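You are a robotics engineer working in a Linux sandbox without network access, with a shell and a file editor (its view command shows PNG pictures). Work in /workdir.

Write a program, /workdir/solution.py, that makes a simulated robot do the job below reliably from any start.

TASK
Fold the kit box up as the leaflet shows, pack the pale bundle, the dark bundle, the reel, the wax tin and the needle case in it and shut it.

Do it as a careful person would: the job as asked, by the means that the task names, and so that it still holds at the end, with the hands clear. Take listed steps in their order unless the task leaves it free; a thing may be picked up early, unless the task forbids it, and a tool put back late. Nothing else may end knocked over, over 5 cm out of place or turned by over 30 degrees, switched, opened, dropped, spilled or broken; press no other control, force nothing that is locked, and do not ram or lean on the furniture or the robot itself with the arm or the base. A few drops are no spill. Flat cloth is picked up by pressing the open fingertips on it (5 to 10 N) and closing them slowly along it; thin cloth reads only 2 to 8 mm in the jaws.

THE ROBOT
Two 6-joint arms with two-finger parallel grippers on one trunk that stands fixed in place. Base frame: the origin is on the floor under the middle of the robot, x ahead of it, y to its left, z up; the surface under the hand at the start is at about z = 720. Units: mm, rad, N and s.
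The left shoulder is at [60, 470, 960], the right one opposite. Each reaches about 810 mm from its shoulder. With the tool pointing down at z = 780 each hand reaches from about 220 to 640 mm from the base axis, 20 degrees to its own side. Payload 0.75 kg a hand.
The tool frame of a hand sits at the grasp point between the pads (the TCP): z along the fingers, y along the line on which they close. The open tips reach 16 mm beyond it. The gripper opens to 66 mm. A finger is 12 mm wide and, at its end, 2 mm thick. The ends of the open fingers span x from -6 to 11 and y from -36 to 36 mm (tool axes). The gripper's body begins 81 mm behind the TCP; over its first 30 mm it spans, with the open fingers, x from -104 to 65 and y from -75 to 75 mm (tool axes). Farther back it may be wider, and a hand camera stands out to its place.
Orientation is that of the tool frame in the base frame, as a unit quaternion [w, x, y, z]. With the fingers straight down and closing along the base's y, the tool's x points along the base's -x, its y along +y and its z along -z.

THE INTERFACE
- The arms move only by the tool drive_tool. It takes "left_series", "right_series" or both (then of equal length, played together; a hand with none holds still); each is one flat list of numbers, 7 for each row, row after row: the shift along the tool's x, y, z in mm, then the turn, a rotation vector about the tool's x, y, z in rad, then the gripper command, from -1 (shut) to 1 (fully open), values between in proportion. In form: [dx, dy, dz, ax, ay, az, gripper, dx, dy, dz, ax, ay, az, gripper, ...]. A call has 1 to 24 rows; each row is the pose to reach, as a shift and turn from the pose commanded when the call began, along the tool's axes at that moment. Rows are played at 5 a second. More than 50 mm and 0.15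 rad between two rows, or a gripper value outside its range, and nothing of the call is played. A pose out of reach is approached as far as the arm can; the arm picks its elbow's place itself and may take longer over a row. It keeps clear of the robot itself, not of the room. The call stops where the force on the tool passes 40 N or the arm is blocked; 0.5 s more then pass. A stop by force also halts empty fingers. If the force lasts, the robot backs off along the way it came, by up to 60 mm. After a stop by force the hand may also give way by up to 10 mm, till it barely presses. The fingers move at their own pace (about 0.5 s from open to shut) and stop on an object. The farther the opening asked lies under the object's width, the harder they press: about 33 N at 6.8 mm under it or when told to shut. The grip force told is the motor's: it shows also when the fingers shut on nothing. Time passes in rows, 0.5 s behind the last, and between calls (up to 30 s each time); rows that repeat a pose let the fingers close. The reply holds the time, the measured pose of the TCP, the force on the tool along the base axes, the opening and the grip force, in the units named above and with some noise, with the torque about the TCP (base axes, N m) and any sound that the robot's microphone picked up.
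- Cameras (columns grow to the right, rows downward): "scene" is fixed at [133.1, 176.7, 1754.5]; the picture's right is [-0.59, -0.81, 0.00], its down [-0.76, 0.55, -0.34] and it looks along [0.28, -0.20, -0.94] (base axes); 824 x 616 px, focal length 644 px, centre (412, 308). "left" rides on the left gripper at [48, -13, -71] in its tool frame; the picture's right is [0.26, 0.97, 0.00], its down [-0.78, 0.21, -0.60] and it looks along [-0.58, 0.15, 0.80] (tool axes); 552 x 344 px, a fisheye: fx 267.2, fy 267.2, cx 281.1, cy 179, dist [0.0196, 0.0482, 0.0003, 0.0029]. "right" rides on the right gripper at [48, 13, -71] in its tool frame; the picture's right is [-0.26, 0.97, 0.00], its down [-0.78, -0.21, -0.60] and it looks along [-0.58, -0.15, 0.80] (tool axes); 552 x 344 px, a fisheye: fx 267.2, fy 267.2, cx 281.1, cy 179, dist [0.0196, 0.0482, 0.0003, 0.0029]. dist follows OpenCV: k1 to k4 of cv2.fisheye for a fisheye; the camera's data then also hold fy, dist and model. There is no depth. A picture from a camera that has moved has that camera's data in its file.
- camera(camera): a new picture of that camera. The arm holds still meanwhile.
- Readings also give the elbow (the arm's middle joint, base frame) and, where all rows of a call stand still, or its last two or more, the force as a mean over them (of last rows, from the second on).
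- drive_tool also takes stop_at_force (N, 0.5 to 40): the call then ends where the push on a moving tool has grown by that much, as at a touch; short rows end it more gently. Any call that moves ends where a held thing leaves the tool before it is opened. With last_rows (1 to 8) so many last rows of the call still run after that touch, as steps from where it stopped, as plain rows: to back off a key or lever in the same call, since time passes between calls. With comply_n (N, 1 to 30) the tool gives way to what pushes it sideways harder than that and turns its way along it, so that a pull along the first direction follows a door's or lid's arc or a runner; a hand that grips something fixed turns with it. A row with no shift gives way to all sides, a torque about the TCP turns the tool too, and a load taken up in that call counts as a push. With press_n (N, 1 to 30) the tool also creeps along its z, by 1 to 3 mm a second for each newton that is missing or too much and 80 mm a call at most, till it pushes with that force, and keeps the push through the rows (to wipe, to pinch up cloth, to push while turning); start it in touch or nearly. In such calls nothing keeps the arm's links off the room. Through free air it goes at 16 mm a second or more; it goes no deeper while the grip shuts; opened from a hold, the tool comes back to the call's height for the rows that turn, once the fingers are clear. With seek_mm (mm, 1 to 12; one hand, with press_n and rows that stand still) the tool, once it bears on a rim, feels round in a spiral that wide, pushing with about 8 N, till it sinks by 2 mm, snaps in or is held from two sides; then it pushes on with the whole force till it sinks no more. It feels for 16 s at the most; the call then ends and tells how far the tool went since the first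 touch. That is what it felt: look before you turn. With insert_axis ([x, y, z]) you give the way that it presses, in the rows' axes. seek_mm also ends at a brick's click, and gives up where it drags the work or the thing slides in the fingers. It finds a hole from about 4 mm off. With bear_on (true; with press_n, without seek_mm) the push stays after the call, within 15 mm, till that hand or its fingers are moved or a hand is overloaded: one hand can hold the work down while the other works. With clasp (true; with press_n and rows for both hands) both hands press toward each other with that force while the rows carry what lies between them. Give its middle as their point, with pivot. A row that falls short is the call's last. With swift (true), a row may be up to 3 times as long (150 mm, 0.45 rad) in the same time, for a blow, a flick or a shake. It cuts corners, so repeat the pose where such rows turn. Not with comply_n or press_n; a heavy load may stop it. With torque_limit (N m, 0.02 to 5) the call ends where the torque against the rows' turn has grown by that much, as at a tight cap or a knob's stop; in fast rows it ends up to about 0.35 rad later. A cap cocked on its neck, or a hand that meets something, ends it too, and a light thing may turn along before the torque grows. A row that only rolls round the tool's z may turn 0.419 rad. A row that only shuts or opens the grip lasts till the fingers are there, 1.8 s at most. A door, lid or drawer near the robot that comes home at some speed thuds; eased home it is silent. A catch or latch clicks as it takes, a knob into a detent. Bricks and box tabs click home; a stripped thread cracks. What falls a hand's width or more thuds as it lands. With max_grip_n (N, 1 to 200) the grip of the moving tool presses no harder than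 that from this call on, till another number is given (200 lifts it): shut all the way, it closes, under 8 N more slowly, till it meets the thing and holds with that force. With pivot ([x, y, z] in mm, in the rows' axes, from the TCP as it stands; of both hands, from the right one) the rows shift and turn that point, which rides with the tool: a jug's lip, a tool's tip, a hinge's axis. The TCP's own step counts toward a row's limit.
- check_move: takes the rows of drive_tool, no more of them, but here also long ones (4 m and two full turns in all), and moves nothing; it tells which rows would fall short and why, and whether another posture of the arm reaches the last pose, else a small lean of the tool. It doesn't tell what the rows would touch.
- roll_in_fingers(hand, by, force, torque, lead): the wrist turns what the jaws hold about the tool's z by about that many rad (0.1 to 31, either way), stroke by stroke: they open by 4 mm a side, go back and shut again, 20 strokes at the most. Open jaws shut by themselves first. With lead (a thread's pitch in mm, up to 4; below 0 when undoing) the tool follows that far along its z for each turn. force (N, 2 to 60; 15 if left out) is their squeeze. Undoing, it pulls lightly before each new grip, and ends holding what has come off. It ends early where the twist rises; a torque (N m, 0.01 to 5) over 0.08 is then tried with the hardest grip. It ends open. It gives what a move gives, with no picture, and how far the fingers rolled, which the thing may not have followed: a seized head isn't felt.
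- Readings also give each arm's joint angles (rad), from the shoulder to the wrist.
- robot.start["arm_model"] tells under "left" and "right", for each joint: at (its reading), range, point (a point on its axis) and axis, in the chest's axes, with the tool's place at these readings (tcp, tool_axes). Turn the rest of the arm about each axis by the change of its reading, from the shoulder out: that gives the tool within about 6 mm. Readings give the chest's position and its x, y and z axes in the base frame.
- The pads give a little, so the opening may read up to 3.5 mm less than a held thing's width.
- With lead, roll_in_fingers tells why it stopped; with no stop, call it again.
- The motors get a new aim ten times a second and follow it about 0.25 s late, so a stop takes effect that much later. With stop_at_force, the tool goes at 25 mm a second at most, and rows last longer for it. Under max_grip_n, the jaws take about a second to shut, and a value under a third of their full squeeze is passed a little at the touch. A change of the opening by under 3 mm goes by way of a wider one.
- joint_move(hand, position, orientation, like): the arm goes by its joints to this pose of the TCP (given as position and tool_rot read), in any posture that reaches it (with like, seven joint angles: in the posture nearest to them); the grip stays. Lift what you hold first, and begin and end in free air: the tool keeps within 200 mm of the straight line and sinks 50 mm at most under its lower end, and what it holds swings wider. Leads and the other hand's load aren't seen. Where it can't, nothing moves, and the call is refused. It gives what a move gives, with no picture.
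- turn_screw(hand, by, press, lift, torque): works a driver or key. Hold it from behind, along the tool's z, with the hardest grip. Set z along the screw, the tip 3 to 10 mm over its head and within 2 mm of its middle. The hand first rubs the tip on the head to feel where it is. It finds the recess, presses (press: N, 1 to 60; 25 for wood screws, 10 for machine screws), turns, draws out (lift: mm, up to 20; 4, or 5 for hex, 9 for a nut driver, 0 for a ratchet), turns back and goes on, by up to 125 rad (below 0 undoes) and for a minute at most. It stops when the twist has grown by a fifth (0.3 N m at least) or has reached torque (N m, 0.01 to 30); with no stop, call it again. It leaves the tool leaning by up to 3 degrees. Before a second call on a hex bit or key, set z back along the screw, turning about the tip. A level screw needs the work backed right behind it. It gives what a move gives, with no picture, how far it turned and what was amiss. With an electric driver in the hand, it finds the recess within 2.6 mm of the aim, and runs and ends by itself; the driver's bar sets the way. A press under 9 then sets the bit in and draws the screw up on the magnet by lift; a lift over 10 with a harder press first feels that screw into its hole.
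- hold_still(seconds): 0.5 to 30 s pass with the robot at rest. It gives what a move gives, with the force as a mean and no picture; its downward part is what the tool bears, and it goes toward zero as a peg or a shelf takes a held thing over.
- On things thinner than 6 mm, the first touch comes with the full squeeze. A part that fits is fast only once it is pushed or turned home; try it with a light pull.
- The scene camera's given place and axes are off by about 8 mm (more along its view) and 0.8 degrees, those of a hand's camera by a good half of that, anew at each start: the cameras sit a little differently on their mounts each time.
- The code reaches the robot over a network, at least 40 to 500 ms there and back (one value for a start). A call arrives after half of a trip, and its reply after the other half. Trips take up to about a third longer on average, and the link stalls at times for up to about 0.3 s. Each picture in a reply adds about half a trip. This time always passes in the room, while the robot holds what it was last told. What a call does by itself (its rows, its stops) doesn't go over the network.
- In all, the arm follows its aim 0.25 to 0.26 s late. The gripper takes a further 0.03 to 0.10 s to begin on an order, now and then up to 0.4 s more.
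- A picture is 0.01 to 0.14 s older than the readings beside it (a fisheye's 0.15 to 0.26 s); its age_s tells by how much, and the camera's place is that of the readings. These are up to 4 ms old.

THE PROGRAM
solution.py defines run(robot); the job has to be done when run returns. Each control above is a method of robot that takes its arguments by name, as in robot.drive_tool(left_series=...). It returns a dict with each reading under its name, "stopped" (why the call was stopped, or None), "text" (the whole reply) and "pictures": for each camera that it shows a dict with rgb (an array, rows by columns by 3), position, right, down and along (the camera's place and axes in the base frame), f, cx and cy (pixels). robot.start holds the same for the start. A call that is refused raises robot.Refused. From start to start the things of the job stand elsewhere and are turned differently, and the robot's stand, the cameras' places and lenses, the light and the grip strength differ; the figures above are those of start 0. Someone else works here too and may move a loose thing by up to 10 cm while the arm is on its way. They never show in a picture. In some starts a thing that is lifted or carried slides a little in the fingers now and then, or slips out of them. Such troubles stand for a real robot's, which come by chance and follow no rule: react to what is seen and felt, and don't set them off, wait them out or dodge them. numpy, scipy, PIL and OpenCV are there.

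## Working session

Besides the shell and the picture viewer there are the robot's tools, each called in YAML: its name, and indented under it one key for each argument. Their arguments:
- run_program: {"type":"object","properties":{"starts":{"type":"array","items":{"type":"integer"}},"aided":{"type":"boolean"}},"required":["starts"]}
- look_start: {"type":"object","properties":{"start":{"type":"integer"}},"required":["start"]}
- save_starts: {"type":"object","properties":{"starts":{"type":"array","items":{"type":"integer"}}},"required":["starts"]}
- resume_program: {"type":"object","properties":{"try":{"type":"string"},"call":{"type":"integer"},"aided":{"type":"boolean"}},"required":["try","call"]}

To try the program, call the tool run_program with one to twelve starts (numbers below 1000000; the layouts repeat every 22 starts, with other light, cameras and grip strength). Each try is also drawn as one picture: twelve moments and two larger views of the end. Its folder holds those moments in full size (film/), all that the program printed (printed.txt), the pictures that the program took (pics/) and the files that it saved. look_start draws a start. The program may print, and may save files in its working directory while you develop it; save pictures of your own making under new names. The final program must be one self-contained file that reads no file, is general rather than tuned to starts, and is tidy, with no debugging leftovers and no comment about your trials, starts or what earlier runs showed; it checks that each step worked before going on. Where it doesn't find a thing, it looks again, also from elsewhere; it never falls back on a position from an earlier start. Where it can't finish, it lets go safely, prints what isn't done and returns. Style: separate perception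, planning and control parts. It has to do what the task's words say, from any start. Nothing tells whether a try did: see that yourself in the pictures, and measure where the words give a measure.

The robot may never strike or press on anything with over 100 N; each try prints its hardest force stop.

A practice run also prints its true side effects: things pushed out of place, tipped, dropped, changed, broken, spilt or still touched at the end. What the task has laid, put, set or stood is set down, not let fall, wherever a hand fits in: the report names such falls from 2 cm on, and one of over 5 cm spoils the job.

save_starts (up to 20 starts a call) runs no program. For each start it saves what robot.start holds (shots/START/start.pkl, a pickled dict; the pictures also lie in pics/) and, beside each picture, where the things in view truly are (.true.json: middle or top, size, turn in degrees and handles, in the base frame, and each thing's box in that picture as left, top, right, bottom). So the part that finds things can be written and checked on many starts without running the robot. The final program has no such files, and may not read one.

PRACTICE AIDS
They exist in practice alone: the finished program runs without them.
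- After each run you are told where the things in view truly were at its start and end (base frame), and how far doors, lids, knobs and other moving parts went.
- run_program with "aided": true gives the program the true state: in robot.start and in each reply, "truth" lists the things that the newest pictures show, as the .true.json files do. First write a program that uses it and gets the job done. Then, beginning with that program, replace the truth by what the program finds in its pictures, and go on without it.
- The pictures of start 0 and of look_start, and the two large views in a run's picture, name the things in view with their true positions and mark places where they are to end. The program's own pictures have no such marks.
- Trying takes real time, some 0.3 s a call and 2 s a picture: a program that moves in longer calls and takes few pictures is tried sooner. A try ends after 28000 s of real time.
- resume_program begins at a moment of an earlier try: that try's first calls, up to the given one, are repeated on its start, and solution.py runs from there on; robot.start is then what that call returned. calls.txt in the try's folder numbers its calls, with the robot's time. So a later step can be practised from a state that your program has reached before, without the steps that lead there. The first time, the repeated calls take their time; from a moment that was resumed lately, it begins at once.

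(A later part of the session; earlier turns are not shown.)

```bash
cd /workdir; cat src/70_control.py src/75_eyes.py
```

```text
# ======================================================================================
# Control: driving the arms
# ======================================================================================

Aim = namedtuple("Aim", "joints opening push")


class Drive:
    """One arm's commands. Its joints sag and stick, so each command leads the angles that are wanted."""

    SAG = np.radians(vec(0, 0.142, 0.12, 0, 0, 0))
    FRICTION = np.radians(vec(0.1, 0.3, 0.48, 0.2, 0.25, 0.22))
    LOAD_FRICTION = np.radians(vec(0, 0.075, 0, 0, 0, 0))
    STIFFNESS = vec(60, 300, 300, 40, 50, 30)

    def __init__(self, arm, joints):
        self.arm = arm
        self.aim = Aim(joints, OPEN, NO_PUSH)
        self.command, self.known = None, False
        self.sense = np.zeros(6)
        self.trim = np.zeros((2, 6))

    def advance(self, goal):
        """The believed tool pose to command so that the arm comes to the next aim."""
        self.sense = np.clip(self.sense + (goal.joints - self.aim.joints) / np.radians(0.03), -1, 1)
        self.aim = goal
        frames = self.arm.links(goal.joints)
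        weight = self.arm.weight(frames)
        lead = (0.85 * self.sense * (self.FRICTION + self.LOAD_FRICTION * abs(weight)) - self.SAG * weight
                + (self.trim[1] * (1 + self.sense) + self.trim[0] * (1 - self.sense)) / 2
                + self.arm.torques(frames, carry(frames[-1], TIP), goal.push) / self.STIFFNESS)
        return self.arm.links(goal.joints + lead)[-1]

    def lose_track(self, joints, tool):
        """After a stop the command lies about where the tool is."""
        self.aim, self.command, self.known = Aim(joints, self.aim.opening, NO_PUSH), tool, False

    def learn(self, joints, gain):
        """Take up what a free move fell short by."""
        short = self.aim.joints - joints
        self.trim = np.clip(self.trim + gain * short * np.array([self.sense < -0.9, self.sense > 0.9]), -0.012, 0.012)


class Rig:
    """Both arms, moved in the room's true coordinates."""

    def __init__(self, robot):
        self.robot, self.reply, self.room, self.clicks = robot, robot.start, Room(), 0
        self.arms = {hand: Arm(hand, robot.start) for hand in HANDS}
        self.drives = {hand: Drive(arm, arm.solve(reported_pose(self.reply, hand))) for hand, arm in self.arms.items()}

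    def joints(self, hand):
        return self.arms[hand].solve(reported_pose(self.reply, hand), self.drives[hand].aim.joints)

    def tool(self, hand):
        """Where the tool is."""
        return self.arms[hand].true_tool(self.joints(hand))

    def goal(self, hand):
        """Where the tool was last sent."""
        return self.arms[hand].true_tool(self.drives[hand].aim.joints)

    def lag(self, hand):
        return carry(self.tool(hand), TIP) - carry(self.goal(hand), TIP)

    def width(self, hand):
        return self.reply[hand + "_grip_width"]

    def anchor(self, hand):
        """Make the commanded pose known: rows are relative to it, and a stop changes it."""
        drive = self.drives[hand]
        command = drive.advance(drive.aim._replace(joints=self.joints(hand), push=NO_PUSH))
        x, y, z, w = Rotation.from_matrix(command[:3, :3]).as_quat().tolist()
        try:
            self.reply = self.robot.joint_move(hand=hand, position=command[:3, 3].tolist(), orientation=[w, x, y, z],
                                               like=list(self.reply[hand + "_joint angles"]))
        except self.robot.Refused:
            return
        drive.command, drive.known = command, True

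    def play(self, aims, **options):
        """Play each hand's aims, five a second."""
        rows = self._commands(aims)
        for first in range(0, len(rows), 24):
            series, before = {hand + "_series": [] for hand in aims}, {hand: self.drives[hand].command for hand in aims}
            for hand in aims:
                drive, origin = self.drives[hand], inverse(before[hand])
                for drive.command, opening in (row[hand] for row in rows[first:first + 24]):
                    step, grip = origin @ drive.command, np.clip(2 * opening / OPEN - 1, -1, 1)
                    series[hand + "_series"] += np.r_[step[:3, 3], rotation_vector(step[:3, :3]), grip].tolist()
            try:
                self.reply = self.robot.drive_tool(**series, **options)
            except self.robot.Refused as refusal:
                for hand in aims:
                    self.drives[hand].lose_track(self.joints(hand), before[hand])
                raise Setback(f"a move was refused: {refusal}")
            self.clicks += self.reply["text"].count("click")
            if self.reply["stopped"] or "short by" in self.reply["text"]:
                for hand in aims:
                    self.drives[hand].lose_track(self.joints(hand), reported_pose(self.reply, hand))
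                raise Setback(f"a move was cut short: {self.reply['stopped'] or 'out of reach'}")

    def _commands(self, aims):
        """Each row's commanded pose and opening for each hand; rows that would step too far are split."""
        last, rows = {hand: self.drives[hand].command for hand in aims}, []
        for k in range(max(len(series) for series in aims.values())):
            goals = {hand: series[min(k, len(series) - 1)] for hand, series in aims.items()}
            steps = {hand: inverse(last[hand]) @ self.drives[hand].advance(goal) for hand, goal in goals.items()}
            parts = 1 + int(max(max(np.linalg.norm(step[:3, 3]) / 47, np.linalg.norm(rotation_vector(step[:3, :3])) / 0.14)
                                for step in steps.values()))
            rows += [{hand: (last[hand] @ part_of(steps[hand], (part + 1) / parts), goals[hand].opening) for hand in aims}
                     for part in range(parts)]
            last = {hand: rows[-1][hand][0] for hand in aims}
        return rows

    def line(self, hand, *steps):
        """Aims along straight lines through the steps."""
        arm, aims = self.arms[hand], [self.drives[hand].aim]
        for step in steps:
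            last = aims[-1]
            previous = arm.true_tool(last.joints)
            start, shift = carry(previous, TIP), carry(step.tool, TIP) - carry(previous, TIP)
            rotation = rotation_vector(previous[:3, :3].T @ step.tool[:3, :3])
            opening = last.opening if step.opening is None else step.opening
            count = 1 + int(max(np.linalg.norm(shift) / step.pace, np.linalg.norm(rotation) / min(0.11, step.pace / 60),
                                np.linalg.norm(step.push - last.push) / 9))
            for share in np.arange(1, count + 1) / count:
                axes = previous[:3, :3] @ spin(rotation * share)
                aims.append(Aim(arm.joints_for(pose(axes, start + shift * share - axes @ TIP), aims[-1].joints),
                                last.opening + (opening - last.opening) * share,
                                last.push + (step.push - last.push) * share))
        return aims[1:]

    def swing(self, hand, postures, opening):
        """Aims along straight lines in joint space."""
        arm, joints = self.arms[hand], [self.drives[hand].aim.joints]
        for posture in postures:
            tools = [arm.links(q)[-1] for q in np.linspace(joints[-1], posture, 13)]
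            steps = [inverse(a) @ b for a, b in zip(tools, tools[1:])]
            rows = max(max(np.linalg.norm(step[:3, 3]) / 32, np.linalg.norm(rotation_vector(step[:3, :3])) / 0.1)
                       for step in steps)
            joints += list(np.linspace(joints[-1], posture, int(12 * rows) + 2)[1:])
        return [Aim(q, opening, NO_PUSH) for q in joints[1:]]

    def move(self, hand, *steps, **options):
        self.play({hand: self.line(hand, *steps)}, **options)

    def accept(self, hand):
        """Take where a hand has got to as where it was sent."""
        self.drives[hand].aim = self.drives[hand].aim._replace(joints=self.joints(hand))

    def body(self, hand):
        last = self.drives[hand].aim
        return self.arms[hand].body(last.joints, last.opening)

    def travel(self, hand, posture, opening=None):
        """Go through free air to a posture."""
        if not self.drives[hand].known:
            self.anchor(hand)
        last = self.drives[hand].aim
        opening = last.opening if opening is None else opening
        if abs(posture - last.joints).max() > 1e-3 or opening != last.opening:
            route = plan_route(self.arms[hand], last.joints, posture, opening, self.room, self.body(other(hand)))
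            self.play({hand: self.swing(hand, route, opening)})

    def approach(self, hand, tool, opening, height=70.0, gap=8.0):
        """Come from above to hover `gap` mm over a pose."""
        self.travel(hand, self.arms[hand].joints_for(raised(tool, height)), opening)
        self.move(hand, Step(raised(tool, gap), pace=16))
        self.settle(hand)

    def rise(self, hand, height=70.0):
        self.move(hand, Step(raised(self.tool(hand), 6), pace=6), Step(raised(self.tool(hand), height)))

    def retire(self, hand):
        self.travel(hand, resting_posture(self.arms[hand]))

    def settle(self, hand, within=0.7):
        """Bring a free hand to where it was sent."""
        drive = self.drives[hand]
        for _ in range(4):
            if np.linalg.norm(self.lag(hand)) < within:
                break
            goal, joints = drive.aim, self.joints(hand)
            drive.learn(joints, 0.6)
            drive.aim = goal._replace(joints=joints)
            self.play({hand: [goal, goal]})

    def look(self, camera):
        if camera in HANDS:
            self.play({camera: [self.drives[camera].aim] * 2})
        return View(camera, self.robot.camera(camera=camera)["pictures"][camera])

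    def withdraw(self):
        """After a setback: set down what is held, let go of the card and take both hands away."""
        for hand in sorted(HANDS, key=lambda hand: self.drives[hand].known):
            if self.width(hand) > 14 and self.reply[hand + "_finger_force"] > 10:
                self._set_down(hand)
            tool, opening = self.tool(hand), min(self.width(hand) + 12, OPEN)
            if tool[2, 3] < TABLE + 130:
                self.accept(hand)
                self.move(hand, *[Step(raised(tool, 2), opening=opening)] * 3, Step(raised(backed(tool, 25), 15), pace=8),
                          Step(raised(backed(tool, 25), TABLE + 130 - tool[2, 3])))
        for hand in sorted(HANDS, key=lambda hand: -self.tool(hand)[2, 3]):
            self.retire(hand)

    def _set_down(self, hand):
        self.accept(hand)
        tool = self.tool(hand)
        for drop in np.arange(6, tool[2, 3] - TABLE - 16, 6):
            self.move(hand, Step(raised(tool, -drop), pace=6))
            if self.lag(hand)[2] > 8:
                break
# ======================================================================================
# Control: looking
# ======================================================================================

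def front_hand(box):
    return "right" if abs(wrap(box.place[2])) < 90 else "left"


class Eyes:
    """Takes the pictures, and keeps what is known of the room up to date."""

    def __init__(self, rig):
        self.rig, self.room = rig, rig.room
        self.cameras = {**rig.arms, "scene": SceneCamera()}
        self.overviews, self.searched, self.random = [], None, np.random.default_rng(1)

    def shoot(self, camera):
        """A picture, and the true pose of the camera that took it."""
        view = self.rig.look(camera)
        return view, self.cameras[camera].true_camera(view.reported)[0]

    def shoot_from(self, hand, posture):
        self.rig.travel(hand, posture, OPEN)
        return self.shoot(hand)

    def tour(self, hand):
        """Pictures of the table on a hand's side."""
        for posture in search_postures(self.rig.arms[hand], self.room, 4, self.random):
            yield self.shoot_from(hand, posture)

    def find_card(self):
        """Look for the flat card from above and, failing that, with the hands."""
        for shot in itertools.chain([self.shoot("scene")], *map(self.tour, HANDS)):
            place, share = find_card(*shot)
            if share > 0.4:
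                self.room.box = Box(place)
                self.room.leaflet = find_leaflet(leaflet_foot(*shot)) or self.room.leaflet
                return shot[0]
        raise Setback("the flat card was not found")

    def calibrate(self):
        """Find the flat card, and from pictures of it the errors of the arms and cameras."""
        rig = self.rig
        for camera in self.cameras.values():
            camera.errors[:] = 0
        first = self.find_card()
        box = self.room.box
        calibration = Calibration(self.cameras, box)
        calibration.add(first)
        for hand, arm in rig.arms.items():
            rig.retire(other(hand))
            view, eye = self.shoot_from(hand, survey_posture(arm, self.room, hand == front_hand(box)))
            calibration.add(view, find_card(view, eye, box.place[2] + np.arange(-10, 11, 2))[0])
            for posture in calibration_postures(arm, box, rig.joints(hand)):
                rig.travel(hand, posture)
                rig.drives[hand].learn(rig.joints(hand), 0.3)
                calibration.add(rig.look(hand))
            rig.retire(hand)
        calibration.add(rig.look("scene"))
        good = calibration.finish()
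        if min(good[hand] for hand in HANDS) < 9:
            raise Setback("the pictures of the flat card do not agree")
        self.room.leaflet = find_leaflet(leaflet_foot(*self.shoot("scene"))) or self.room.leaflet

    def survey(self, panels):
        """Look the card over with both hands, after these panels were worked on."""
        shots = []
        for hand, arm in self.rig.arms.items():
            shots.append(self.shoot_from(hand, survey_posture(arm, self.room, hand == front_hand(self.room.box))))
            self.rig.retire(hand)
        self.see_card(shots + [self.shoot("scene")], panels)

    def glance(self, hand, panels):
        """Look at these panels from where the hand is."""
        self.see_card([self.shoot(hand)], panels)

    def search(self):
        """Look for the things all over the table."""
        self.overviews = []
        for hand in HANDS:
            self.overviews += self.tour(hand)
            self.rig.retire(hand)
        self.overviews.append(self.shoot("scene"))
        self.see_things(self.overviews)
        self.searched = self.room.box.folded({}), list(self.room.things.values())

    def inspect(self, hand, name):
        """Look at a thing from where the hand is."""
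        if not self.see_thing(self.shoot(hand), name):
            del self.room.things[name]
            raise Setback(f"the {name} is not where it was")

    def is_bare(self, points):
        """Where the search showed bare table, or only the card and the things."""
        box, things = self.searched
        bare = (box.distance(points.reshape(-1, 3)) < 8).reshape(points.shape[:-1])
        for thing in things:
            bare |= thing.beside(points) < 16
        for view, eye in self.overviews:
            (light, tint, shown), (mat_light, mat_tint) = colours_at(view, eye, points), mat_colour(view, eye)
            bare |= shown & (abs(tint - mat_tint) < 0.05) & (abs(np.log((light + 1) / mat_light)) < 0.3)
        return bare
```

```bash
cd /workdir; cat src/80_fold.py src/85_pack.py src/90_job.py
```

```text
# ======================================================================================
# Control: folding
# ======================================================================================

class Folder:
    """Works the card with both hands: mostly one holds it down while the other folds."""

    HOLD, DRAG, CATCHES = 22.0, 12.0, 5

    def __init__(self, rig, eyes):
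        self.rig, self.eyes, self.room = rig, eyes, rig.room
        self.front_hand = front_hand(self.box)
        self.lid_hand = other(self.front_hand)

    @property
    def box(self):
        return self.room.box

    def sparing_all(self, but=()):
        return self.room.sparing(name for name in self.box.standing() if name not in but)

    def on_card(self, hand, xs, ys):
        return [step for x in xs for y in ys for step in pressing_poses(self.rig.arms[hand], self.box.point(x, y, THICK))]

    def press(self, hand, step, force):
        """Come down to a step, shut the fingers and stand them on the card."""
        rig = self.rig
        rig.approach(hand, step.tool, step.opening)
        if step.opening:
            rig.move(hand, Step(raised(step.tool, 4), pace=4), *[Step(raised(step.tool, 4), opening=0.0)] * 4)
        rig.move(hand, Step(step.tool, -2 * EZ, pace=4), Step(step.tool, -9 * EZ))
        rig.accept(hand)
        rig.move(hand, Step(raised(rig.tool(hand), -0.3), -force * EZ))

    def drag(self, place):
        """Slide the card over the table under a finger of each hand."""
        rig, hands, room = self.rig, (self.front_hand, self.lid_hand), self.sparing_all()
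        start, change = self.box.place.copy(), place_change(self.box.place, place)
        spots = (15 if self.box.standing() else -40), (200 if self.box.folds["back"] < 5 else 60)
        for hand, y in zip(hands, spots):
            arm = rig.arms[hand]
            holds = [step for step in self.on_card(hand, [0], [y])
                     if arm.margin(arm.joints_for(on_table(place) @ inverse(on_table(start)) @ step.tool)) > 0.05]
            self.press(hand, easiest_step(arm, room, holds or self.on_card(hand, [0], [y]), rig.body(other(hand))), self.DRAG)
        count, aims = 2 + int((np.linalg.norm(change[:2]) + 3.5 * abs(change[2])) / 10), {}
        for hand in hands:
            held = inverse(on_table(start)) @ rig.goal(hand)
            tools = [on_table(start + change * share) @ held for share in np.linspace(0, 1, count)]
            aims[hand] = [Aim(rig.arms[hand].joints_for(b), 0.0, 4 * unit(carry(b, TIP) - carry(a, TIP)) - self.DRAG * EZ)
                          for a, b in zip(tools, tools[1:])]
        self.box.place[:] = place
        rig.play(aims)
        for _ in range(4):
            lags = {hand: rig.lag(hand) * (1, 1, 0) for hand in hands}
            if max(np.linalg.norm(lag) for lag in lags.values()) < 5:
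                break
            rig.play({hand: [rig.drives[hand].aim._replace(push=rig.drives[hand].aim.push - 0.3 * lag)] * 2
                      for hand, lag in lags.items()})
        rig.play({hand: rig.line(hand, Step(raised(rig.tool(hand), 6), pace=6), Step(raised(rig.tool(hand), 70)))
                  for hand in hands})
        for hand in hands:
            rig.retire(hand)

    def stroke(self, hand, *steps):
        """Move one hand while the other, which holds the card down, leans against its push."""
        aims, held = self.rig.line(hand, *steps), self.rig.drives[other(hand)].aim
        counter = [held._replace(push=-0.5 * goal.push * (1, 1, 0) - self.HOLD * EZ) for goal in aims]
        self.rig.play({hand: aims, other(hand): counter})

    def follow(self, hand, steps, stages):
        """Play a stroke in stages, pushing harder or less hard by how far the hand trails or leads."""
        correction = np.zeros(3)
        for stage in np.array_split(np.arange(len(steps)), min(stages, len(steps))):
            self.stroke(hand, *[steps[k]._replace(push=steps[k].push + correction) for k in stage])
            correction = np.clip(correction - vec(0.25, 0.25, 0.8) * self.rig.lag(hand), vec(-4, -4, -8), 4)

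    def team_up(self, hand, plan, holds, panels):
        """Bring one hand over the start of its stroke on these panels and the other to one of the holds; gives the style."""
        rig, arm, holder = self.rig, self.rig.arms[hand], self.rig.arms[other(hand)]
        room = self.sparing_all(panels)
        style = easiest(arm, room, plan)
        for _ in range(2):
            steps = plan(style)
            swept = stroke_body(arm, steps + [steps[-1]._replace(tool=raised(steps[-1].tool, 60))])
            hold = easiest_step(holder, room, holds, swept)
            style = easiest(arm, room, plan, STYLES, stroke_body(holder, [hold._replace(opening=0.0)]))
        self.press(other(hand), hold, self.HOLD)
        rig.approach(hand, plan(style)[0].tool, plan(style)[0].opening)
        return style

    def let_go(self, hand, opening=None):
        rig, holder = self.rig, other(hand)
        rig.rise(hand, 60)
        rig.retire(hand)
        if opening:
            rig.move(holder, *[Step(raised(rig.tool(holder), 2), opening=opening)] * 3)
        rig.rise(holder, 70)
        rig.retire(holder)

    def catch_edge(self, hand, style, crease, edge, steps):
        """Slide the outer pad over the table against an edge that lies flat, and carry that along the steps."""
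        rig, touch = self.rig, hook_step(style, crease, edge, 0, 0)
        rig.move(hand, hook_step(style, crease, edge, 6, 0, -4 * EZ), hook_step(style, crease, edge, 6, 0, -11 * EZ))
        for shove in (8, 10, 12, 14, 16):
            rig.accept(hand)
            self.stroke(hand, Step(shifted(rig.tool(hand), -1.5 * crease.out), -shove * crease.out - 6 * EZ))
            if (rig.tool(hand) - touch.tool)[:3, 3] @ crease.out < 1.0:
                break
        offset = carry(rig.tool(hand), TIP) - carry(touch.tool, TIP)
        rig.accept(hand)
        self.stroke(hand, *[step._replace(tool=shifted(step.tool, offset)) for step in steps])
        self.stroke(hand, Step(raised(rig.goal(hand), 5), pace=12), hook_step(style, crease, edge, 10, 30)._replace(pace=12))

    def sweep(self, hand, name, angle, holds, offset=0.0, wait=0.0):
        """Lift a panel by its edge, `offset` along the card from its middle, and carry it over to this angle."""
        def crease():
            hinge = Crease(self.box, name)
            hinge.origin = hinge.origin + self.box.way(0, offset)
            return hinge

        def hook(style):
            edge = crease().at(crease().rest, crease().reach)
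            return hook_step(style, crease(), edge, 6, max(2, edge[2] - TABLE - 14))

        family = [name] + [ear for ear in EARS if PANELS[ear].parent == name]
        style = self.team_up(hand, lambda style: [hook(style)] + [sweep_step(style, crease(), value) for value in (70, 110, angle)],
                             holds, family)
        for _ in range(self.CATCHES):
            if (flat := crease()).rest < 10:
                self.catch_edge(hand, style, flat, flat.at(flat.rest, flat.reach), lift_steps(style, flat, PRELOAD))
                self.eyes.glance(hand, [name])
        if (lifted := crease()).rest >= 10:
            self.rig.move(hand, hook(style))
            self.follow(hand, [sweep_step(style, lifted, value) for value in [*np.linspace(lifted.rest, angle, 12), *[angle] * 3]], 5)
            if wait:
                self.rig.robot.hold_still(seconds=wait)
            self.box.folds[name] = lifted.rest = lifted.rest_after(angle)
            back = [sweep_step(style, lifted, value) for value in np.linspace(angle, lifted.rest - 10, 5)[1:]]
            self.stroke(hand, *[step._replace(pace=10) for step in back[:-1]], back[-1]._replace(push=NO_PUSH))
        self.let_go(hand)

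    def fold_side(self, name):
        again = self.box.folds[name] > 60
        holds = self.on_card(self.lid_hand, (-45 * name[1], -20 * name[1]), (15, 45))
        self.sweep(self.front_hand, name, 158 if again else 154, holds, -30, 12 * again)

    def fold_wing(self, name):
        holds = self.on_card(self.front_hand, (-25 * name[1], -50 * name[1]), [190])
        self.sweep(self.lid_hand, name, 163, holds, -15, 10 * (self.box.folds[name] > 60))

    def fold_flap(self):
        """The flap is folded only so far that it will spring against the front wall and hold the lid shut."""
        self.sweep(self.lid_hand, "flap", 103, self.on_card(self.front_hand, [0], (160, 185)))

    def fold_ear(self, name):
        """One hand clamps the side wall, the other folds its ear."""
        side, back = PANELS[name].parent, name[0] == "back ear"
        hand, clamped = self.lid_hand if back else self.front_hand, self.box.folded({side: CLAMPED})
        holds = [step for y in (0, 14, 28) for step in clamping_poses(
            Crease(self.box, side), self.box.point(side[1] * SIDE_X, -y if back else y, THICK))]
        touched = [side, name] + [ear for ear in EARS if PANELS[ear].parent == side and abs(self.box.folds[ear]) < 12]
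        style = self.team_up(hand, lambda style: sum(ear_steps(style, clamped, name, 160)[:2], []), holds, touched)
        circle, squeeze, retreat = ear_steps(style, clamped, name, 160)
        self.follow(hand, circle, 3)
        self.box.folds[name] = 90.0
        self.stroke(hand, *squeeze, squeeze[-1])
        self.stroke(hand, *retreat)
        self.let_go(hand, 44.0)

    def raise_front(self):
        hand, crease = self.front_hand, Crease(self.box, "front")
        style = self.team_up(hand, lambda style: [hook_step(style, crease, self.box.edge(FRONT), 6, 2)]
                             + front_rise_steps(style, self.box), self.on_card(self.lid_hand, [0], (0, 25)), FRONT + EARS[:2])
        for _ in range(self.CATCHES):
            if self.box.edge(FRONT)[2] < TABLE + 10:
                self.catch_edge(hand, style, Crease(self.box, "front"), self.box.edge(FRONT), front_lift_steps(style, self.box))
                self.eyes.glance(hand, FRONT)
        if (edge := self.box.edge(FRONT))[2] >= TABLE + 10:
            height = max(2, edge[2] - TABLE - 16)
            self.rig.move(hand, hook_step(style, crease, edge, 10, height + 25), hook_step(style, crease, edge, 6, height))
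            steps = front_rise_steps(style, self.box)
            self.follow(hand, steps, 3)
            self.box.folds.update(zip(FRONT, (45.0, 12.0, 3.0)))
            self.stroke(hand, *[step._replace(push=NO_PUSH) for step in steps[-2::-1]], steps[0]._replace(push=NO_PUSH))
        self.let_go(hand)

    def roll_over(self):
        """Roll the inner wall over the front ears and push its tabs to their slots."""
        rig, hand, box = self.rig, self.front_hand, self.box
        style = self.team_up(hand, lambda style: roll_up_steps(style, box) + roll_down_steps(style, box, 40),
                             self.on_card(other(hand), [0], (45, 60)), FRONT + EARS[:2] + [("tab", s) for s in SIGNS])
        self.follow(hand, roll_up_steps(style, box), 3)
        radius = 39.5 + rig.lag(hand) @ box.way(0, sind(66), cosd(66))
        self.follow(hand, roll_down_steps(style, box, radius), 6)
        for step in roll_home_steps(style, box):
            self.stroke(hand, step, step)
        box.folds.update(dict.fromkeys(FRONT, 89.0))
        rig.accept(hand)
        self.stroke(hand, Step(shifted(rig.tool(hand), box.way(0, 8)), pace=3))
        self.let_go(hand)

    def seat_tabs(self):
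        """Press on the ridge till the tabs click home."""
        rig, hand = self.rig, self.front_hand
        self.press(hand, easiest_step(rig.arms[hand], self.room, ridge_poses(self.box)), 12)
        for force in (18, 24):
            rig.move(hand, *[Step(rig.goal(hand), -force * EZ)] * 2)
        rig.rise(hand)
        rig.retire(hand)

    def lift_lid(self):
        """Crease the back wall, so that the lid stays off the table."""
        rig, hand = self.rig, self.lid_hand
        style = self.team_up(hand, lambda style: flap_steps(style, self.box), self.on_card(self.front_hand, [0], (-40, -20, 0)),
                             ["flap"] + BACK + WINGS)
        over, around, grip, *steps = flap_steps(style, self.box)
        rig.move(hand, over, around, *[grip] * 4)
        self.follow(hand, steps, 3)
        self.box.folds.update(back=18.0, lid=1.0)
        self.stroke(hand, *steps[-2:-5:-1])
        self.stroke(hand, *[steps[-4]._replace(opening=50.0)] * 3)
        self.let_go(hand)

    def shut_lid(self):
        """One hand brings the lid over; the other holds the box, then guides the flap in behind the front wall."""
        rig, hand, holder, box = self.rig, self.lid_hand, self.front_hand, self.box
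        arm, helper = rig.arms[hand], rig.arms[holder]

        def plan(style):
            return raising_steps(style, box) + [lid_step(style, box, (90, 80))]

        style = easiest(arm, self.room, plan, SHUTTING_STYLES)
        for _ in range(2):
            tuck = easiest_step(helper, self.room, tucking_poses(box), stroke_body(arm, plan(style)[-1:]))
            style = easiest(arm, self.room, plan, SHUTTING_STYLES, stroke_body(helper, [tuck]))
        hold = max(ridge_poses(box, 40), key=lambda step: np.trace(step.tool[:3, :3].T @ tuck.tool[:3, :3]))
        steps = raising_steps(style, box)
        self.press(holder, hold, 18)
        rig.approach(hand, shifted(steps[0].tool, box.way(0, 50)), 0.0, 30, 0)
        rig.move(hand, *steps)
        rig.move(holder, Step(shifted(rig.tool(holder), box.way(0, -3, 6)), pace=6), Step(shifted(hold.tool, box.way(0, -45, 10))))
        rig.move(hand, lid_step(style, box, (90, 62)), lid_step(style, box, (90, 70)))
        self._tuck_flap(style, tuck.tool)
        for lid, force in ((85, 5), (90, 6), (90, 12)):
            rig.move(hand, *[lid_step(style, box, (90, lid), force)] * 2)
        box.folds.update(back=89.0, lid=92.0, flap=87.0)
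        rig.move(hand, Step(raised(lid_step(style, box, (90, 90)).tool, 12), pace=4))
        rig.rise(hand, 70)
        rig.retire(hand)
        rig.retire(holder)

    def _tuck_flap(self, style, tuck):
        rig, hand, holder, box = self.rig, self.lid_hand, self.front_hand, self.box
        rig.move(holder, Step(shifted(tuck, box.way(0, -42, 4))))
        rig.settle(holder)
        extra = 0.0
        for gap, force in ((24, 1), (16, 2), (8, 3), (0, 4), (0, 4)):
            rig.play({hand: rig.line(hand, lid_step(style, box, (90, 70), 1.5 + force)),
                      holder: rig.line(holder, Step(shifted(tuck, box.way(0, -gap, 4)), box.way(0, force + extra), pace=5))})
            extra = np.clip(extra - 0.15 * rig.lag(holder) @ box.way(0, 1), 0, 3)
        rig.move(holder, Step(tuck, box.way(0, 4 + extra / 2, -10), pace=3))
        for lid in (75, 80):
            rig.move(hand, lid_step(style, box, (90, lid), 5))
        rig.move(holder, Step(shifted(rig.tool(holder), box.way(0, -6, 5)), pace=5), Step(shifted(rig.tool(holder), box.way(0, -70, 30))))
# ======================================================================================
# Control: moving the things
# ======================================================================================

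class Packer:
    """Takes things up and sets them down."""

    def __init__(self, rig, eyes):
        self.rig, self.eyes, self.room = rig, eyes, rig.room
        self.parked = set()

    def park(self, name):
        """Put a thing out of the way and within easy reach."""
        hand = hand_for(self.room.things[name])
        self.move(hand, name, lambda thing: parking_places(self.rig.arms[hand], self.room, thing, self.eyes.is_bare))
        self.parked.add(name)

    def pack(self, name):
        """Put a thing in the box; one that is awkward to reach is first brought nearer."""
        thing = self.room.things[name]
        hand = hand_for(thing)
        if name not in self.parked and plan_transfer(self.rig.arms[hand], self.room, thing, packing_places(self.room, thing)).ease < -2:
            self.park(name)
        self.parked.discard(name)
        self.move(hand, name, lambda thing: packing_places(self.room, thing))

    def move(self, hand, name, goals):
        rig = self.rig
        transfer = self._come_over(hand, name, goals)
        take, put = transfer.start.frame() @ transfer.hold, transfer.goal.frame() @ transfer.hold
        steps = carrying_steps(rig.arms[hand], self.room, transfer)
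        rig.move(hand, Step(backed(take, 34), opening=min(transfer.width + 24, OPEN), pace=16))
        rig.settle(hand)
        rig.move(hand, Step(take, pace=8))
        rig.settle(hand, 1.5)
        del self.room.things[name]
        rig.move(hand, *[Step(take, opening=0.0)] * 5)
        self._check_grip(hand, transfer)
        rig.move(hand, Step(raised(take, 8), pace=8), *steps, Step(raised(put, 32), pace=10))
        self._check_grip(hand, transfer)
        rig.settle(hand)
        rig.move(hand, Step(raised(put, 6), pace=7), Step(put, -3 * EZ, pace=3))
        rig.move(hand, *[Step(put, opening=transfer.width + 6)] * 4)
        self.room.things[name] = transfer.goal
        rig.move(hand, Step(raised(put, 30), pace=8), Step(raised(put, 62)), Step(raised(backed(put, 40), 62), opening=OPEN))
        self.eyes.inspect(hand, name)
        rig.retire(hand)

    def _come_over(self, hand, name, goals):
        """Hover over a thing till it is seen where it was expected; gives the plan for moving it."""
        rig, arm = self.rig, self.rig.arms[hand]
        for _ in range(4):
            thing = self.room.things[name]
            transfer = plan_transfer(arm, self.room, thing, goals(thing))
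            if transfer.ease < -25:
                raise Setback(f"the {name} is out of reach")
            rig.travel(hand, arm.joints_for(backed(transfer.start.frame() @ transfer.hold, 75)), OPEN)
            self.eyes.inspect(hand, name)
            seen = self.room.things[name]
            moved = np.r_[seen.place[:2] - thing.place[:2], 0 if seen.round else wrap(seen.place[2] - thing.place[2], 180)]
            if abs(moved).max() < 12:
                start = Thing(name, transfer.start.place + moved, seen.base)
                return transfer._replace(start=start, change=transfer.change - moved)
        raise Setback(f"the {name} does not stay in one place")

    def _check_grip(self, hand, transfer):
        if not -6 < self.rig.width(hand) - transfer.width < 4:
            raise Setback(f"the {transfer.start.name} is not in the jaws")
# ======================================================================================
# The job: look, do the first step that is not done, and look again
# ======================================================================================

Task = namedtuple("Task", "name act panels tries", defaults=((), 4))


class Job:
    def __init__(self, robot):
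        self.rig = Rig(robot)
        self.room, self.eyes = self.rig.room, Eyes(self.rig)
        self.packer, self.folder = Packer(self.rig, self.eyes), None
        self.tries = Counter()

    def run(self):
        while task := next(self.open_tasks(), None):
            if self.tries[task.name] >= task.tries:
                raise Trouble(task.name)
            self.tries[task.name] += 1
            self.attempt(task.name, task.act)
            if task.panels and not any(self.attempt("look at the card", self.eyes.survey, task.panels) for _ in range(3)):
                raise Trouble("find the card again")

    def attempt(self, name, act, *arguments):
        try:
            act(*arguments)
            return True
        except Setback as setback:
            print(f"Setback ({name}): {setback}")
            self.withdraw()
            return False

    def withdraw(self):
        for _ in range(4):
            try:
                return self.rig.withdraw()
            except Setback:
                continue
        raise Trouble("take the hands away")

    def prepare(self):
        for hand in HANDS:
            self.rig.retire(hand)
        self.eyes.calibrate()
        self.folder = Folder(self.rig, self.eyes)

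    def open_tasks(self):
        """What is still to do, in order; only the first of these is ever taken up."""
        if not self.folder:
            yield Task("find the flat card", self.prepare, tries=3)
        if missing := [name for name in KINDS if name not in self.room.things]:
            yield Task(f"find the {missing[0]}", self.eyes.search, tries=6)
        box, folder = self.room.box, self.folder
        if not box.latched():
            yield from self.make_room(work_places(box)[0])
            yield from self.fold_walls()
        if self.rig.clicks < 2 and self.tries["seat the tabs"] < 2:
            yield Task("seat the tabs", folder.seat_tabs, FRONT)
        if box.folds["back"] < 10 or not self.tries["raise the back wall"]:
            yield from self.make_room(work_places(box)[1])
            yield from self.fold_lid()
        for name, thing in ((name, self.room.things[name]) for name in KINDS):
            if not is_packed(box, thing):
                yield Task(f"pack the {name}", lambda: self.packer.pack(name), tries=6)
        if box.folds["back"] < 80 or box.folds["back"] + box.folds["lid"] < 175 or box.folds["flap"] < 75:
            yield Task("shut the lid", folder.shut_lid, BACK + ["flap"])

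    def make_room(self, place):
        box = self.room.box
        for name, thing in self.room.things.items():
            if spare_room(box, thing.footprint()).min() < 0:
                yield Task(f"put the {name} aside", lambda: self.packer.park(name))
        change = place_change(box.place, place)
        if np.linalg.norm(change[:2]) > 25 or abs(change[2]) > 8:
            yield Task("bring the card within reach", lambda: self.folder.drag(place), ["floor"], 8)

    def fold_walls(self):
        folds, folder = self.room.box.folds, self.folder
        for side in SIDES:
            ears = [ear for ear in EARS if PANELS[ear].parent == side]
            if folds[side] < 83 and max(folds[ear] for ear in ears) < 40:
                yield Task(f"fold side {side[1]:+}", lambda: folder.fold_side(side), [side] + ears)
        for ear in EARS:
            if folds[ear] < 75:
                yield Task(f"fold {ear[0]} {ear[1]:+}", lambda: folder.fold_ear(ear), [ear])
        if folds["front"] < 30:
            yield Task("raise the front wall", folder.raise_front, FRONT)
        yield Task("roll the front wall over", folder.roll_over, FRONT)

    def fold_lid(self):
        folds, folder = self.room.box.folds, self.folder
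        for wing in WINGS:
            if folds[wing] < 84:
                yield Task(f"fold wing {wing[1]:+}", lambda: folder.fold_wing(wing), [wing])
        if folds["flap"] < 40:
            yield Task("fold the flap", folder.fold_flap, ["flap"])
        yield Task("raise the back wall", folder.lift_lid, BACK)


def run(robot):
    job = Job(robot)
    try:
        job.run()
        print("The box is folded, packed and shut.")
    except Trouble as trouble:
        print(f"Not done: could not {trouble}; the steps after that are left undone.")
```

```bash
cd /workdir; cat src/40_vision.py src/45_find.py
```

```text
# ======================================================================================
# Perception: pictures and edges
# ======================================================================================

Edges = namedtuple("Edges", "points seen normals owners")


class View:
    """A picture, its lens and the planes in which edges are sought."""

    def __init__(self, camera, picture):
        self.camera, self.lens, self.reported = camera, picture, camera_pose(picture)
        self.rgb = picture["rgb"].astype(np.float32)
        red, green, blue = cv2.split(cv2.GaussianBlur(self.rgb, (0, 0), 0.8))
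        self.light, self.warmth = red + green + blue, red - blue
        self.tint = self.warmth / (self.light + 30)

    def project(self, eye, points):
        """Pixels of points in the room, seen from the camera pose `eye`."""
        lens, local = self.lens, (points - eye[:3, 3]) @ eye[:3, :3]
        if lens.get("model") == "fisheye":
            radius = np.hypot(local[..., 0], local[..., 1]) + 1e-9
            angle = np.minimum(np.arctan2(radius, local[..., 2]), 1.5)
            scale = self._fisheye(angle) / radius
        else:
            scale = 1 / np.maximum(local[..., 2], 1)
        return local[..., :2] * scale[..., None] * (lens["f"], lens.get("fy", lens["f"])) + (lens["cx"], lens["cy"])

    def _fisheye(self, angle):
        return angle * np.polyval([*self.lens["dist"][::-1], 1], angle ** 2)

    def shows(self, pixels, border=4):
        size = np.array(self.light.shape[::-1])
        return ((pixels >= border) & (pixels < size - border)).all(-1)

    @staticmethod
    def sample(plane, pixels):
        grid = pixels.astype(np.float32).reshape(len(pixels), -1, 2)
        values = cv2.remap(plane, grid, None, cv2.INTER_LINEAR, borderMode=cv2.BORDER_REPLICATE)
        return values.reshape(pixels.shape[:-1] + plane.shape[2:])

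    def across(self, eye, points, tangents, outward):
        """Pixels of edge points and the unit directions, in the picture, that lead outward across the edges."""
        pixels = self.project(eye, points)
        along = unit(self.project(eye, points + tangents) - pixels)
        normals = along[:, ::-1] * (1, -1)
        return pixels, normals * np.sign(((self.project(eye, points + outward) - pixels) * normals).sum(1))[:, None]

    def misfit(self, eye, edges, points=None):
        """Pixel misfit of matched edges, and its change per unit twist of the points."""
        points = edges.points if points is None else points
        pixels = self.project(eye, points)
        slope = np.stack([((self.project(eye, points + step) - pixels) * edges.normals).sum(1) for step in np.eye(3)], 1)
        return ((edges.seen - pixels) * edges.normals).sum(1), np.c_[slope, np.cross(points, slope)]


def strongest_step(steps, allowed, offsets, least):
    """Offset of the strongest allowed step in each row (nearer ones are preferred), and whether there is one."""
    score = np.where(allowed, steps * (1 - 0.3 * (offsets / offsets[-1]) ** 2), 0)
    rows, best = np.arange(len(score)), np.clip(score.argmax(1), 1, len(offsets) - 2)
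    before, peak, after = (steps[rows, best + k] for k in (-1, 0, 1))
    shift = np.clip((before - after) / np.minimum(2 * (before - 2 * peak + after), -1e-3), -0.5, 0.5)
    return offsets[best] + shift * (offsets[1] - offsets[0]), score[rows, best] > least


def card_rim(view, eye, box):
    """The card's visible edges: points, tangents, outward directions, owning panels, and which stand against the room."""
    frames, origin = box.frames(), eye[:3, 3]
    parts = [(carry(frame, RIMS[name][0]), RIMS[name][1] @ frame[:3, :3].T,
              np.tile(frame[:3, 2], (len(RIMS[name][0]), 1)), np.full(len(RIMS[name][0]), index))
             for index, (name, frame) in enumerate(frames.items())]
    points, normals, faces, owners = (np.concatenate(column) for column in zip(*parts))
    tangents = np.cross(faces, normals)
    outward = unit(np.cross(points - origin, tangents))
    outward *= np.sign((outward * normals).sum(1))[:, None]
    distance = np.linalg.norm(points - origin, axis=1)
    seen = box.first_hit(origin, points - 0.5 * normals, frames) > distance - 4
    points = points + faces * np.sign((faces * outward).sum(1))[:, None] * THICK / 2
    seen &= view.shows(view.project(eye, points)) & ((points - origin) @ eye[:3, 2] > 20)
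    free = np.isinf(box.first_hit(origin, points + outward * (distance * 4 / view.lens["f"])[:, None], frames))
    return tuple(column[seen] for column in (points, tangents, outward, owners, free))


def match_outline(view, eye, box, window):
    """Match the card's outline against the room to steps from card colour to a cooler one."""
    points, tangents, outward, owners, free = card_rim(view, eye, box)
    points, tangents, outward, owners = points[free], tangents[free], outward[free], owners[free]
    if not len(points):
        return Edges(points, points[:, :2], points[:, :2], owners)
    pixels, normals = view.across(eye, points, tangents, outward)
    offsets = np.arange(-window - 4, window + 4.1, 0.5)
    line = pixels[:, None] + offsets[:, None] * normals[:, None]
    warmth, tint, light = (view.sample(plane, line) for plane in (view.warmth, view.tint, view.light))
    inner, outer = np.s_[:, :-16], np.s_[:, 16:]
    allowed = ((tint[inner] > 0.11) & (tint[inner] - tint[outer] > 0.1) & (tint[outer] < 0.1)
               & (light[outer] > 0.33 * light[inner]) & view.shows(line[outer], 1) & view.shows(line[inner], 1))
    offset, found = strongest_step(warmth[:, 6:-10] - warmth[:, 10:-6], allowed, offsets[8:-8], 8)
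    return Edges(*(column[found] for column in (points, pixels + normals * offset[:, None], normals, owners)))


def robust_step(misfit, slopes, scale, offset, spread):
    """Least-squares step that discounts misfits beyond `scale` pixels; `offset` and `spread` give the prior."""
    step, prior = np.zeros(len(spread)), np.diag(1 / np.asarray(spread, float) ** 2)
    for widen in (3, 2, 1.4, 1, 1):
        weights = 1 / (1 + ((misfit - slopes @ step) / (scale * widen)) ** 2) ** 2 / max(scale, 1) ** 2
        step = np.linalg.solve(slopes.T @ (slopes * weights[:, None]) + prior,
                               slopes.T @ (weights * misfit) - prior @ offset)
    return step


def align_view(view, eye, box, windows):
    """Move the camera pose `eye` till the card's outline fits the picture; gives the edges that fit."""
    moved = np.zeros(6)
    for window in windows:
        now = eye @ nudge(moved)
        edges = match_outline(view, now, box, window)
        misfit, slopes = view.misfit(now, edges)
        moved += robust_step(misfit, -slopes @ twists(now), window / 4, moved, vec(8, 8, 8, 2.5, 2.5, 2.5))
    good = abs(view.misfit(eye @ nudge(moved), edges)[0]) < 1.5
    return Edges(*(column[good] for column in edges))


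def _finger_edges():
    """Points, tangents and outward directions of the open fingertips' outlines, in the tool frame."""
    rows = []
    for s in SIGNS:
        near, far = TIP + vec(4.75, s * OPEN / 2, 0), TIP + vec(-4.75, s * OPEN / 2, 0)
        lines = ((far, EX, (1.5, 8), -s * EY),
                 (far + 0.15 * s * EY, vec(-0.363, 0.1 * s, -1), (2, 22), -EX),
                 (near + 3.97 * s * EY, vec(0.202, 0.442 * s, -1), (2, 14), EX))
        rows += [(start + along * t, unit(along), outward)
                 for start, along, span, outward in lines for t in np.linspace(*span, 8)]
    return tuple(np.array(column) for column in zip(*rows))


FINGER_EDGES = _finger_edges()


def match_fingers(views, mount):
    """Match the dark fingertips, which stand still in all of a hand's pictures, against what passes behind them."""
    view, (points, tangents, outward) = views[0], FINGER_EDGES
    plane = cv2.GaussianBlur(np.percentile([v.rgb[..., 0] for v in views], 70, axis=0).astype(np.float32), (0, 0), 0.7)
    shift = np.zeros(3)
    for window in (24, 16, 10, 6, 3, 3):
        eye = pose(position=shift) @ mount
        pixels, normals = view.across(eye, points, tangents, outward)
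        offsets = np.arange(-window - 1, window + 1.1, 0.5)
        light = view.sample(plane, pixels[:, None] + offsets[:, None] * normals[:, None])
        offset, found = strongest_step(light[:, 4:] - light[:, :-4], True, offsets[2:-2], 12)
        edges = Edges(points[found], (pixels + normals * offset[:, None])[found], normals[found], found[found])
        misfit, slopes = view.misfit(eye, edges)
        shift += robust_step(misfit, -slopes[:, :3], window / 4, shift, vec(5, 5, 5))
    return edges


# ======================================================================================
# Perception: calibration against the flat card
# ======================================================================================

class Calibration:
    """Finds the errors of both arms and of the scene camera from pictures of the flat card."""

    WIDE, NARROW = (30, 30, 20, 20, 12, 12, 8, 5, 3, 3), (8, 5, 3, 3)

    def __init__(self, cameras, box):
        self.cameras, self.box = cameras, box
        self.views, self.edges, self.fingers = [], [], {}
        sizes = np.cumsum([3] + [len(camera.errors) for camera in cameras.values()])
        self.columns = {name: slice(a, b) for name, a, b in zip(cameras, sizes, sizes[1:])}

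    def add(self, view, seen_at=None):
        """Take in a picture; `seen_at` is where the card seems to lie in it, if that may be far off."""
        self.views.append(view)
        self.edges.append(self._match(view, self.WIDE, seen_at))
        self._adjust()

    def finish(self):
        """Refine everything together; gives for each camera how many of its pictures fit well."""
        for hand in HANDS:
            views = [view for view in self.views if view.camera == hand]
            self.fingers[hand] = views[0], match_fingers(views, self.cameras[hand].true_mount())
        for _ in range(2):
            self._adjust()
            self.edges = [self._match(view, self.NARROW) for view in self.views]
        self._adjust()
        good = dict.fromkeys(self.cameras, 0)
        for view, edges in zip(self.views, self.edges):
            good[view.camera] += (abs(self._misfit(view, edges)[0]) < 1.2).sum() > max(30, 0.7 * len(edges.points))
        return good

    def _match(self, view, windows, seen_at=None):
        box = self.box if seen_at is None else Box(seen_at)
        edges = align_view(view, self.cameras[view.camera].true_camera(view.reported)[0], box, windows)
        return edges._replace(points=box.local(edges.points))

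    def _misfit(self, view, edges):
        eye, motions = self.cameras[view.camera].true_camera(view.reported)
        card = on_table(self.box.place)
        misfit, slopes = view.misfit(eye, edges, carry(card, edges.points))
        block = np.zeros((len(misfit), self.columns["scene"].stop))
        block[:, :3] = slopes @ twists(pose(position=card[:3, 3]))[:, [0, 1, 5]]
        block[:, self.columns[view.camera]] = -slopes @ motions
        return misfit, block

    def _finger_misfit(self, hand):
        (view, edges), mount = self.fingers[hand], self.cameras[hand].true_mount()
        misfit, slopes = view.misfit(mount, edges)
        block = np.zeros((len(misfit), self.columns["scene"].stop))
        block[:, self.columns[hand]][:, 12:] = -slopes @ np.c_[np.eye(6)[:, :3], twists(mount)[:, 3:]]
        return misfit, block

    def _adjust(self):
        spread = np.concatenate([(100, 100, 30)] + [3 * camera.SPREAD for camera in self.cameras.values()])
        for scale in (20, 6, 2, 1):
            rows = [self._misfit(view, edges) for view, edges in zip(self.views, self.edges)]
            rows += [self._finger_misfit(hand) for hand in self.fingers] * 3
            errors = np.concatenate([np.zeros(3)] + [camera.errors for camera in self.cameras.values()])
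            step = robust_step(*(np.concatenate(column) for column in zip(*rows)), scale, errors, spread)
            self.box.place += step[:3]
            for name, camera in self.cameras.items():
                camera.errors += step[self.columns[name]]


# ======================================================================================
# Perception: finding the card and the leaflet
# ======================================================================================

CARD_TINT, DARK = 0.12, 150.0


def table_grid(xs, ys, step, height=0.0):
    x, y = np.meshgrid(np.arange(*xs, step), np.arange(*ys, step), indexing="ij")
    return np.stack([x, y, np.full(x.shape, TABLE + height)], -1)


def colours_at(view, eye, points):
    """Light and tint at points of the room, and which of them the picture shows; the arms are too dark to count."""
    pixels = view.project(eye, points)
    light, tint = view.sample(view.light, pixels), view.sample(view.tint, pixels)
    return light, tint, view.shows(pixels, 1) & ((points - eye[:3, 3]) @ eye[:3, 2] > 0) & (light > DARK)


def mat_colour(view, eye):
    """Light and tint of the bare table."""
    light, tint, shown = colours_at(view, eye, table_grid((250, 750), (-550, 550), 10))
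    bare = shown & (tint < np.percentile(tint[shown], 15) + 0.035) if shown.any() else ~shown
    return np.median(light[bare]), np.median(tint[bare])


def find_card(view, eye, yaws=range(-180, 180, 3)):
    """Place of the flat card, and the share of it that the picture bears out."""
    step, middle = 5.0, vec(0, 73, 0)
    grid, patch = table_grid((50, 850), (-700, 700), step), table_grid((-310, 311), (-310, 311), step, THICK / 2)
    _, tint, shown = colours_at(view, eye, grid)
    evidence = (shown * np.where(tint > CARD_TINT, 1, -1)).astype(np.float32)
    distance = Box((*-middle[:2], 0)).distance(patch.reshape(-1, 3)).reshape(patch.shape[:2])
    template = ((distance <= 0) - 1.5 * ((distance > 3) & (distance < 25))).astype(np.float32)
    best = (-np.inf, None)
    for yaw in yaws:
        rotation = cv2.getRotationMatrix2D((len(patch) // 2,) * 2, yaw, 1)
        scores = cv2.filter2D(evidence, -1, cv2.warpAffine(template, rotation, template.shape), borderType=cv2.BORDER_CONSTANT)
        if scores.max() > best[0]:
            spot = grid[np.unravel_index(scores.argmax(), scores.shape)] - turn(EZ, yaw) @ middle
            best = scores.max(), vec(*spot[:2], yaw)
    return best[1], best[0] / abs(template).sum()


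def leaflet_foot(view, eye):
    """Points where, going away from the robot, the bare table gives way to paper."""
    grid, (mat_light, mat_tint) = table_grid((500, 860), (-520, 480), 4), mat_colour(view, eye)
    light, tint, shown = colours_at(view, eye, grid)
    paper = shown & (tint > mat_tint + 0.045) & (tint < CARD_TINT + 0.02) & (light > 1.1 * mat_light)
    bare = shown & (tint < mat_tint + 0.045)
    rows = np.arange(3, len(grid) - 14)
    edge = np.array([bare[row - 3] & paper[row] & ~paper[row - 1] & (paper[row:row + 14].mean(0) > 0.4) for row in rows])
    columns = np.flatnonzero(edge.any(0))
    return grid[rows[edge.argmax(0)[columns]], columns, :2]


def find_leaflet(foot):
    """The leaflet that stands on most of these points, or None."""
    best, width = foot[:0], 425.0
    for a, b in itertools.combinations(foot[::1 + len(foot) // 40], 2):
        along = unit(b - a) * np.sign(b[1] - a[1])
        near = foot[abs((foot - a) @ (along[::-1] * (1, -1))) < 7]
        if along[1] > 0.86 and len(near) > len(best):
            spans = abs(near @ along - (near @ along)[:, None] - width / 2) <= width / 2
            best = max(best, near[spans[spans.sum(1).argmax()]], key=len)
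    if len(best) < 25:
        return None
    line = np.polyfit(best[:, 1], best[:, 0], 1)
    right, left = (vec(np.polyval(line, y), y) for y in np.percentile(best[:, 1], (2, 98)))
    unseen = max(10, width - np.linalg.norm(left - right)) * unit(left - right)
    return Leaflet(right - unseen, left + unseen)
```

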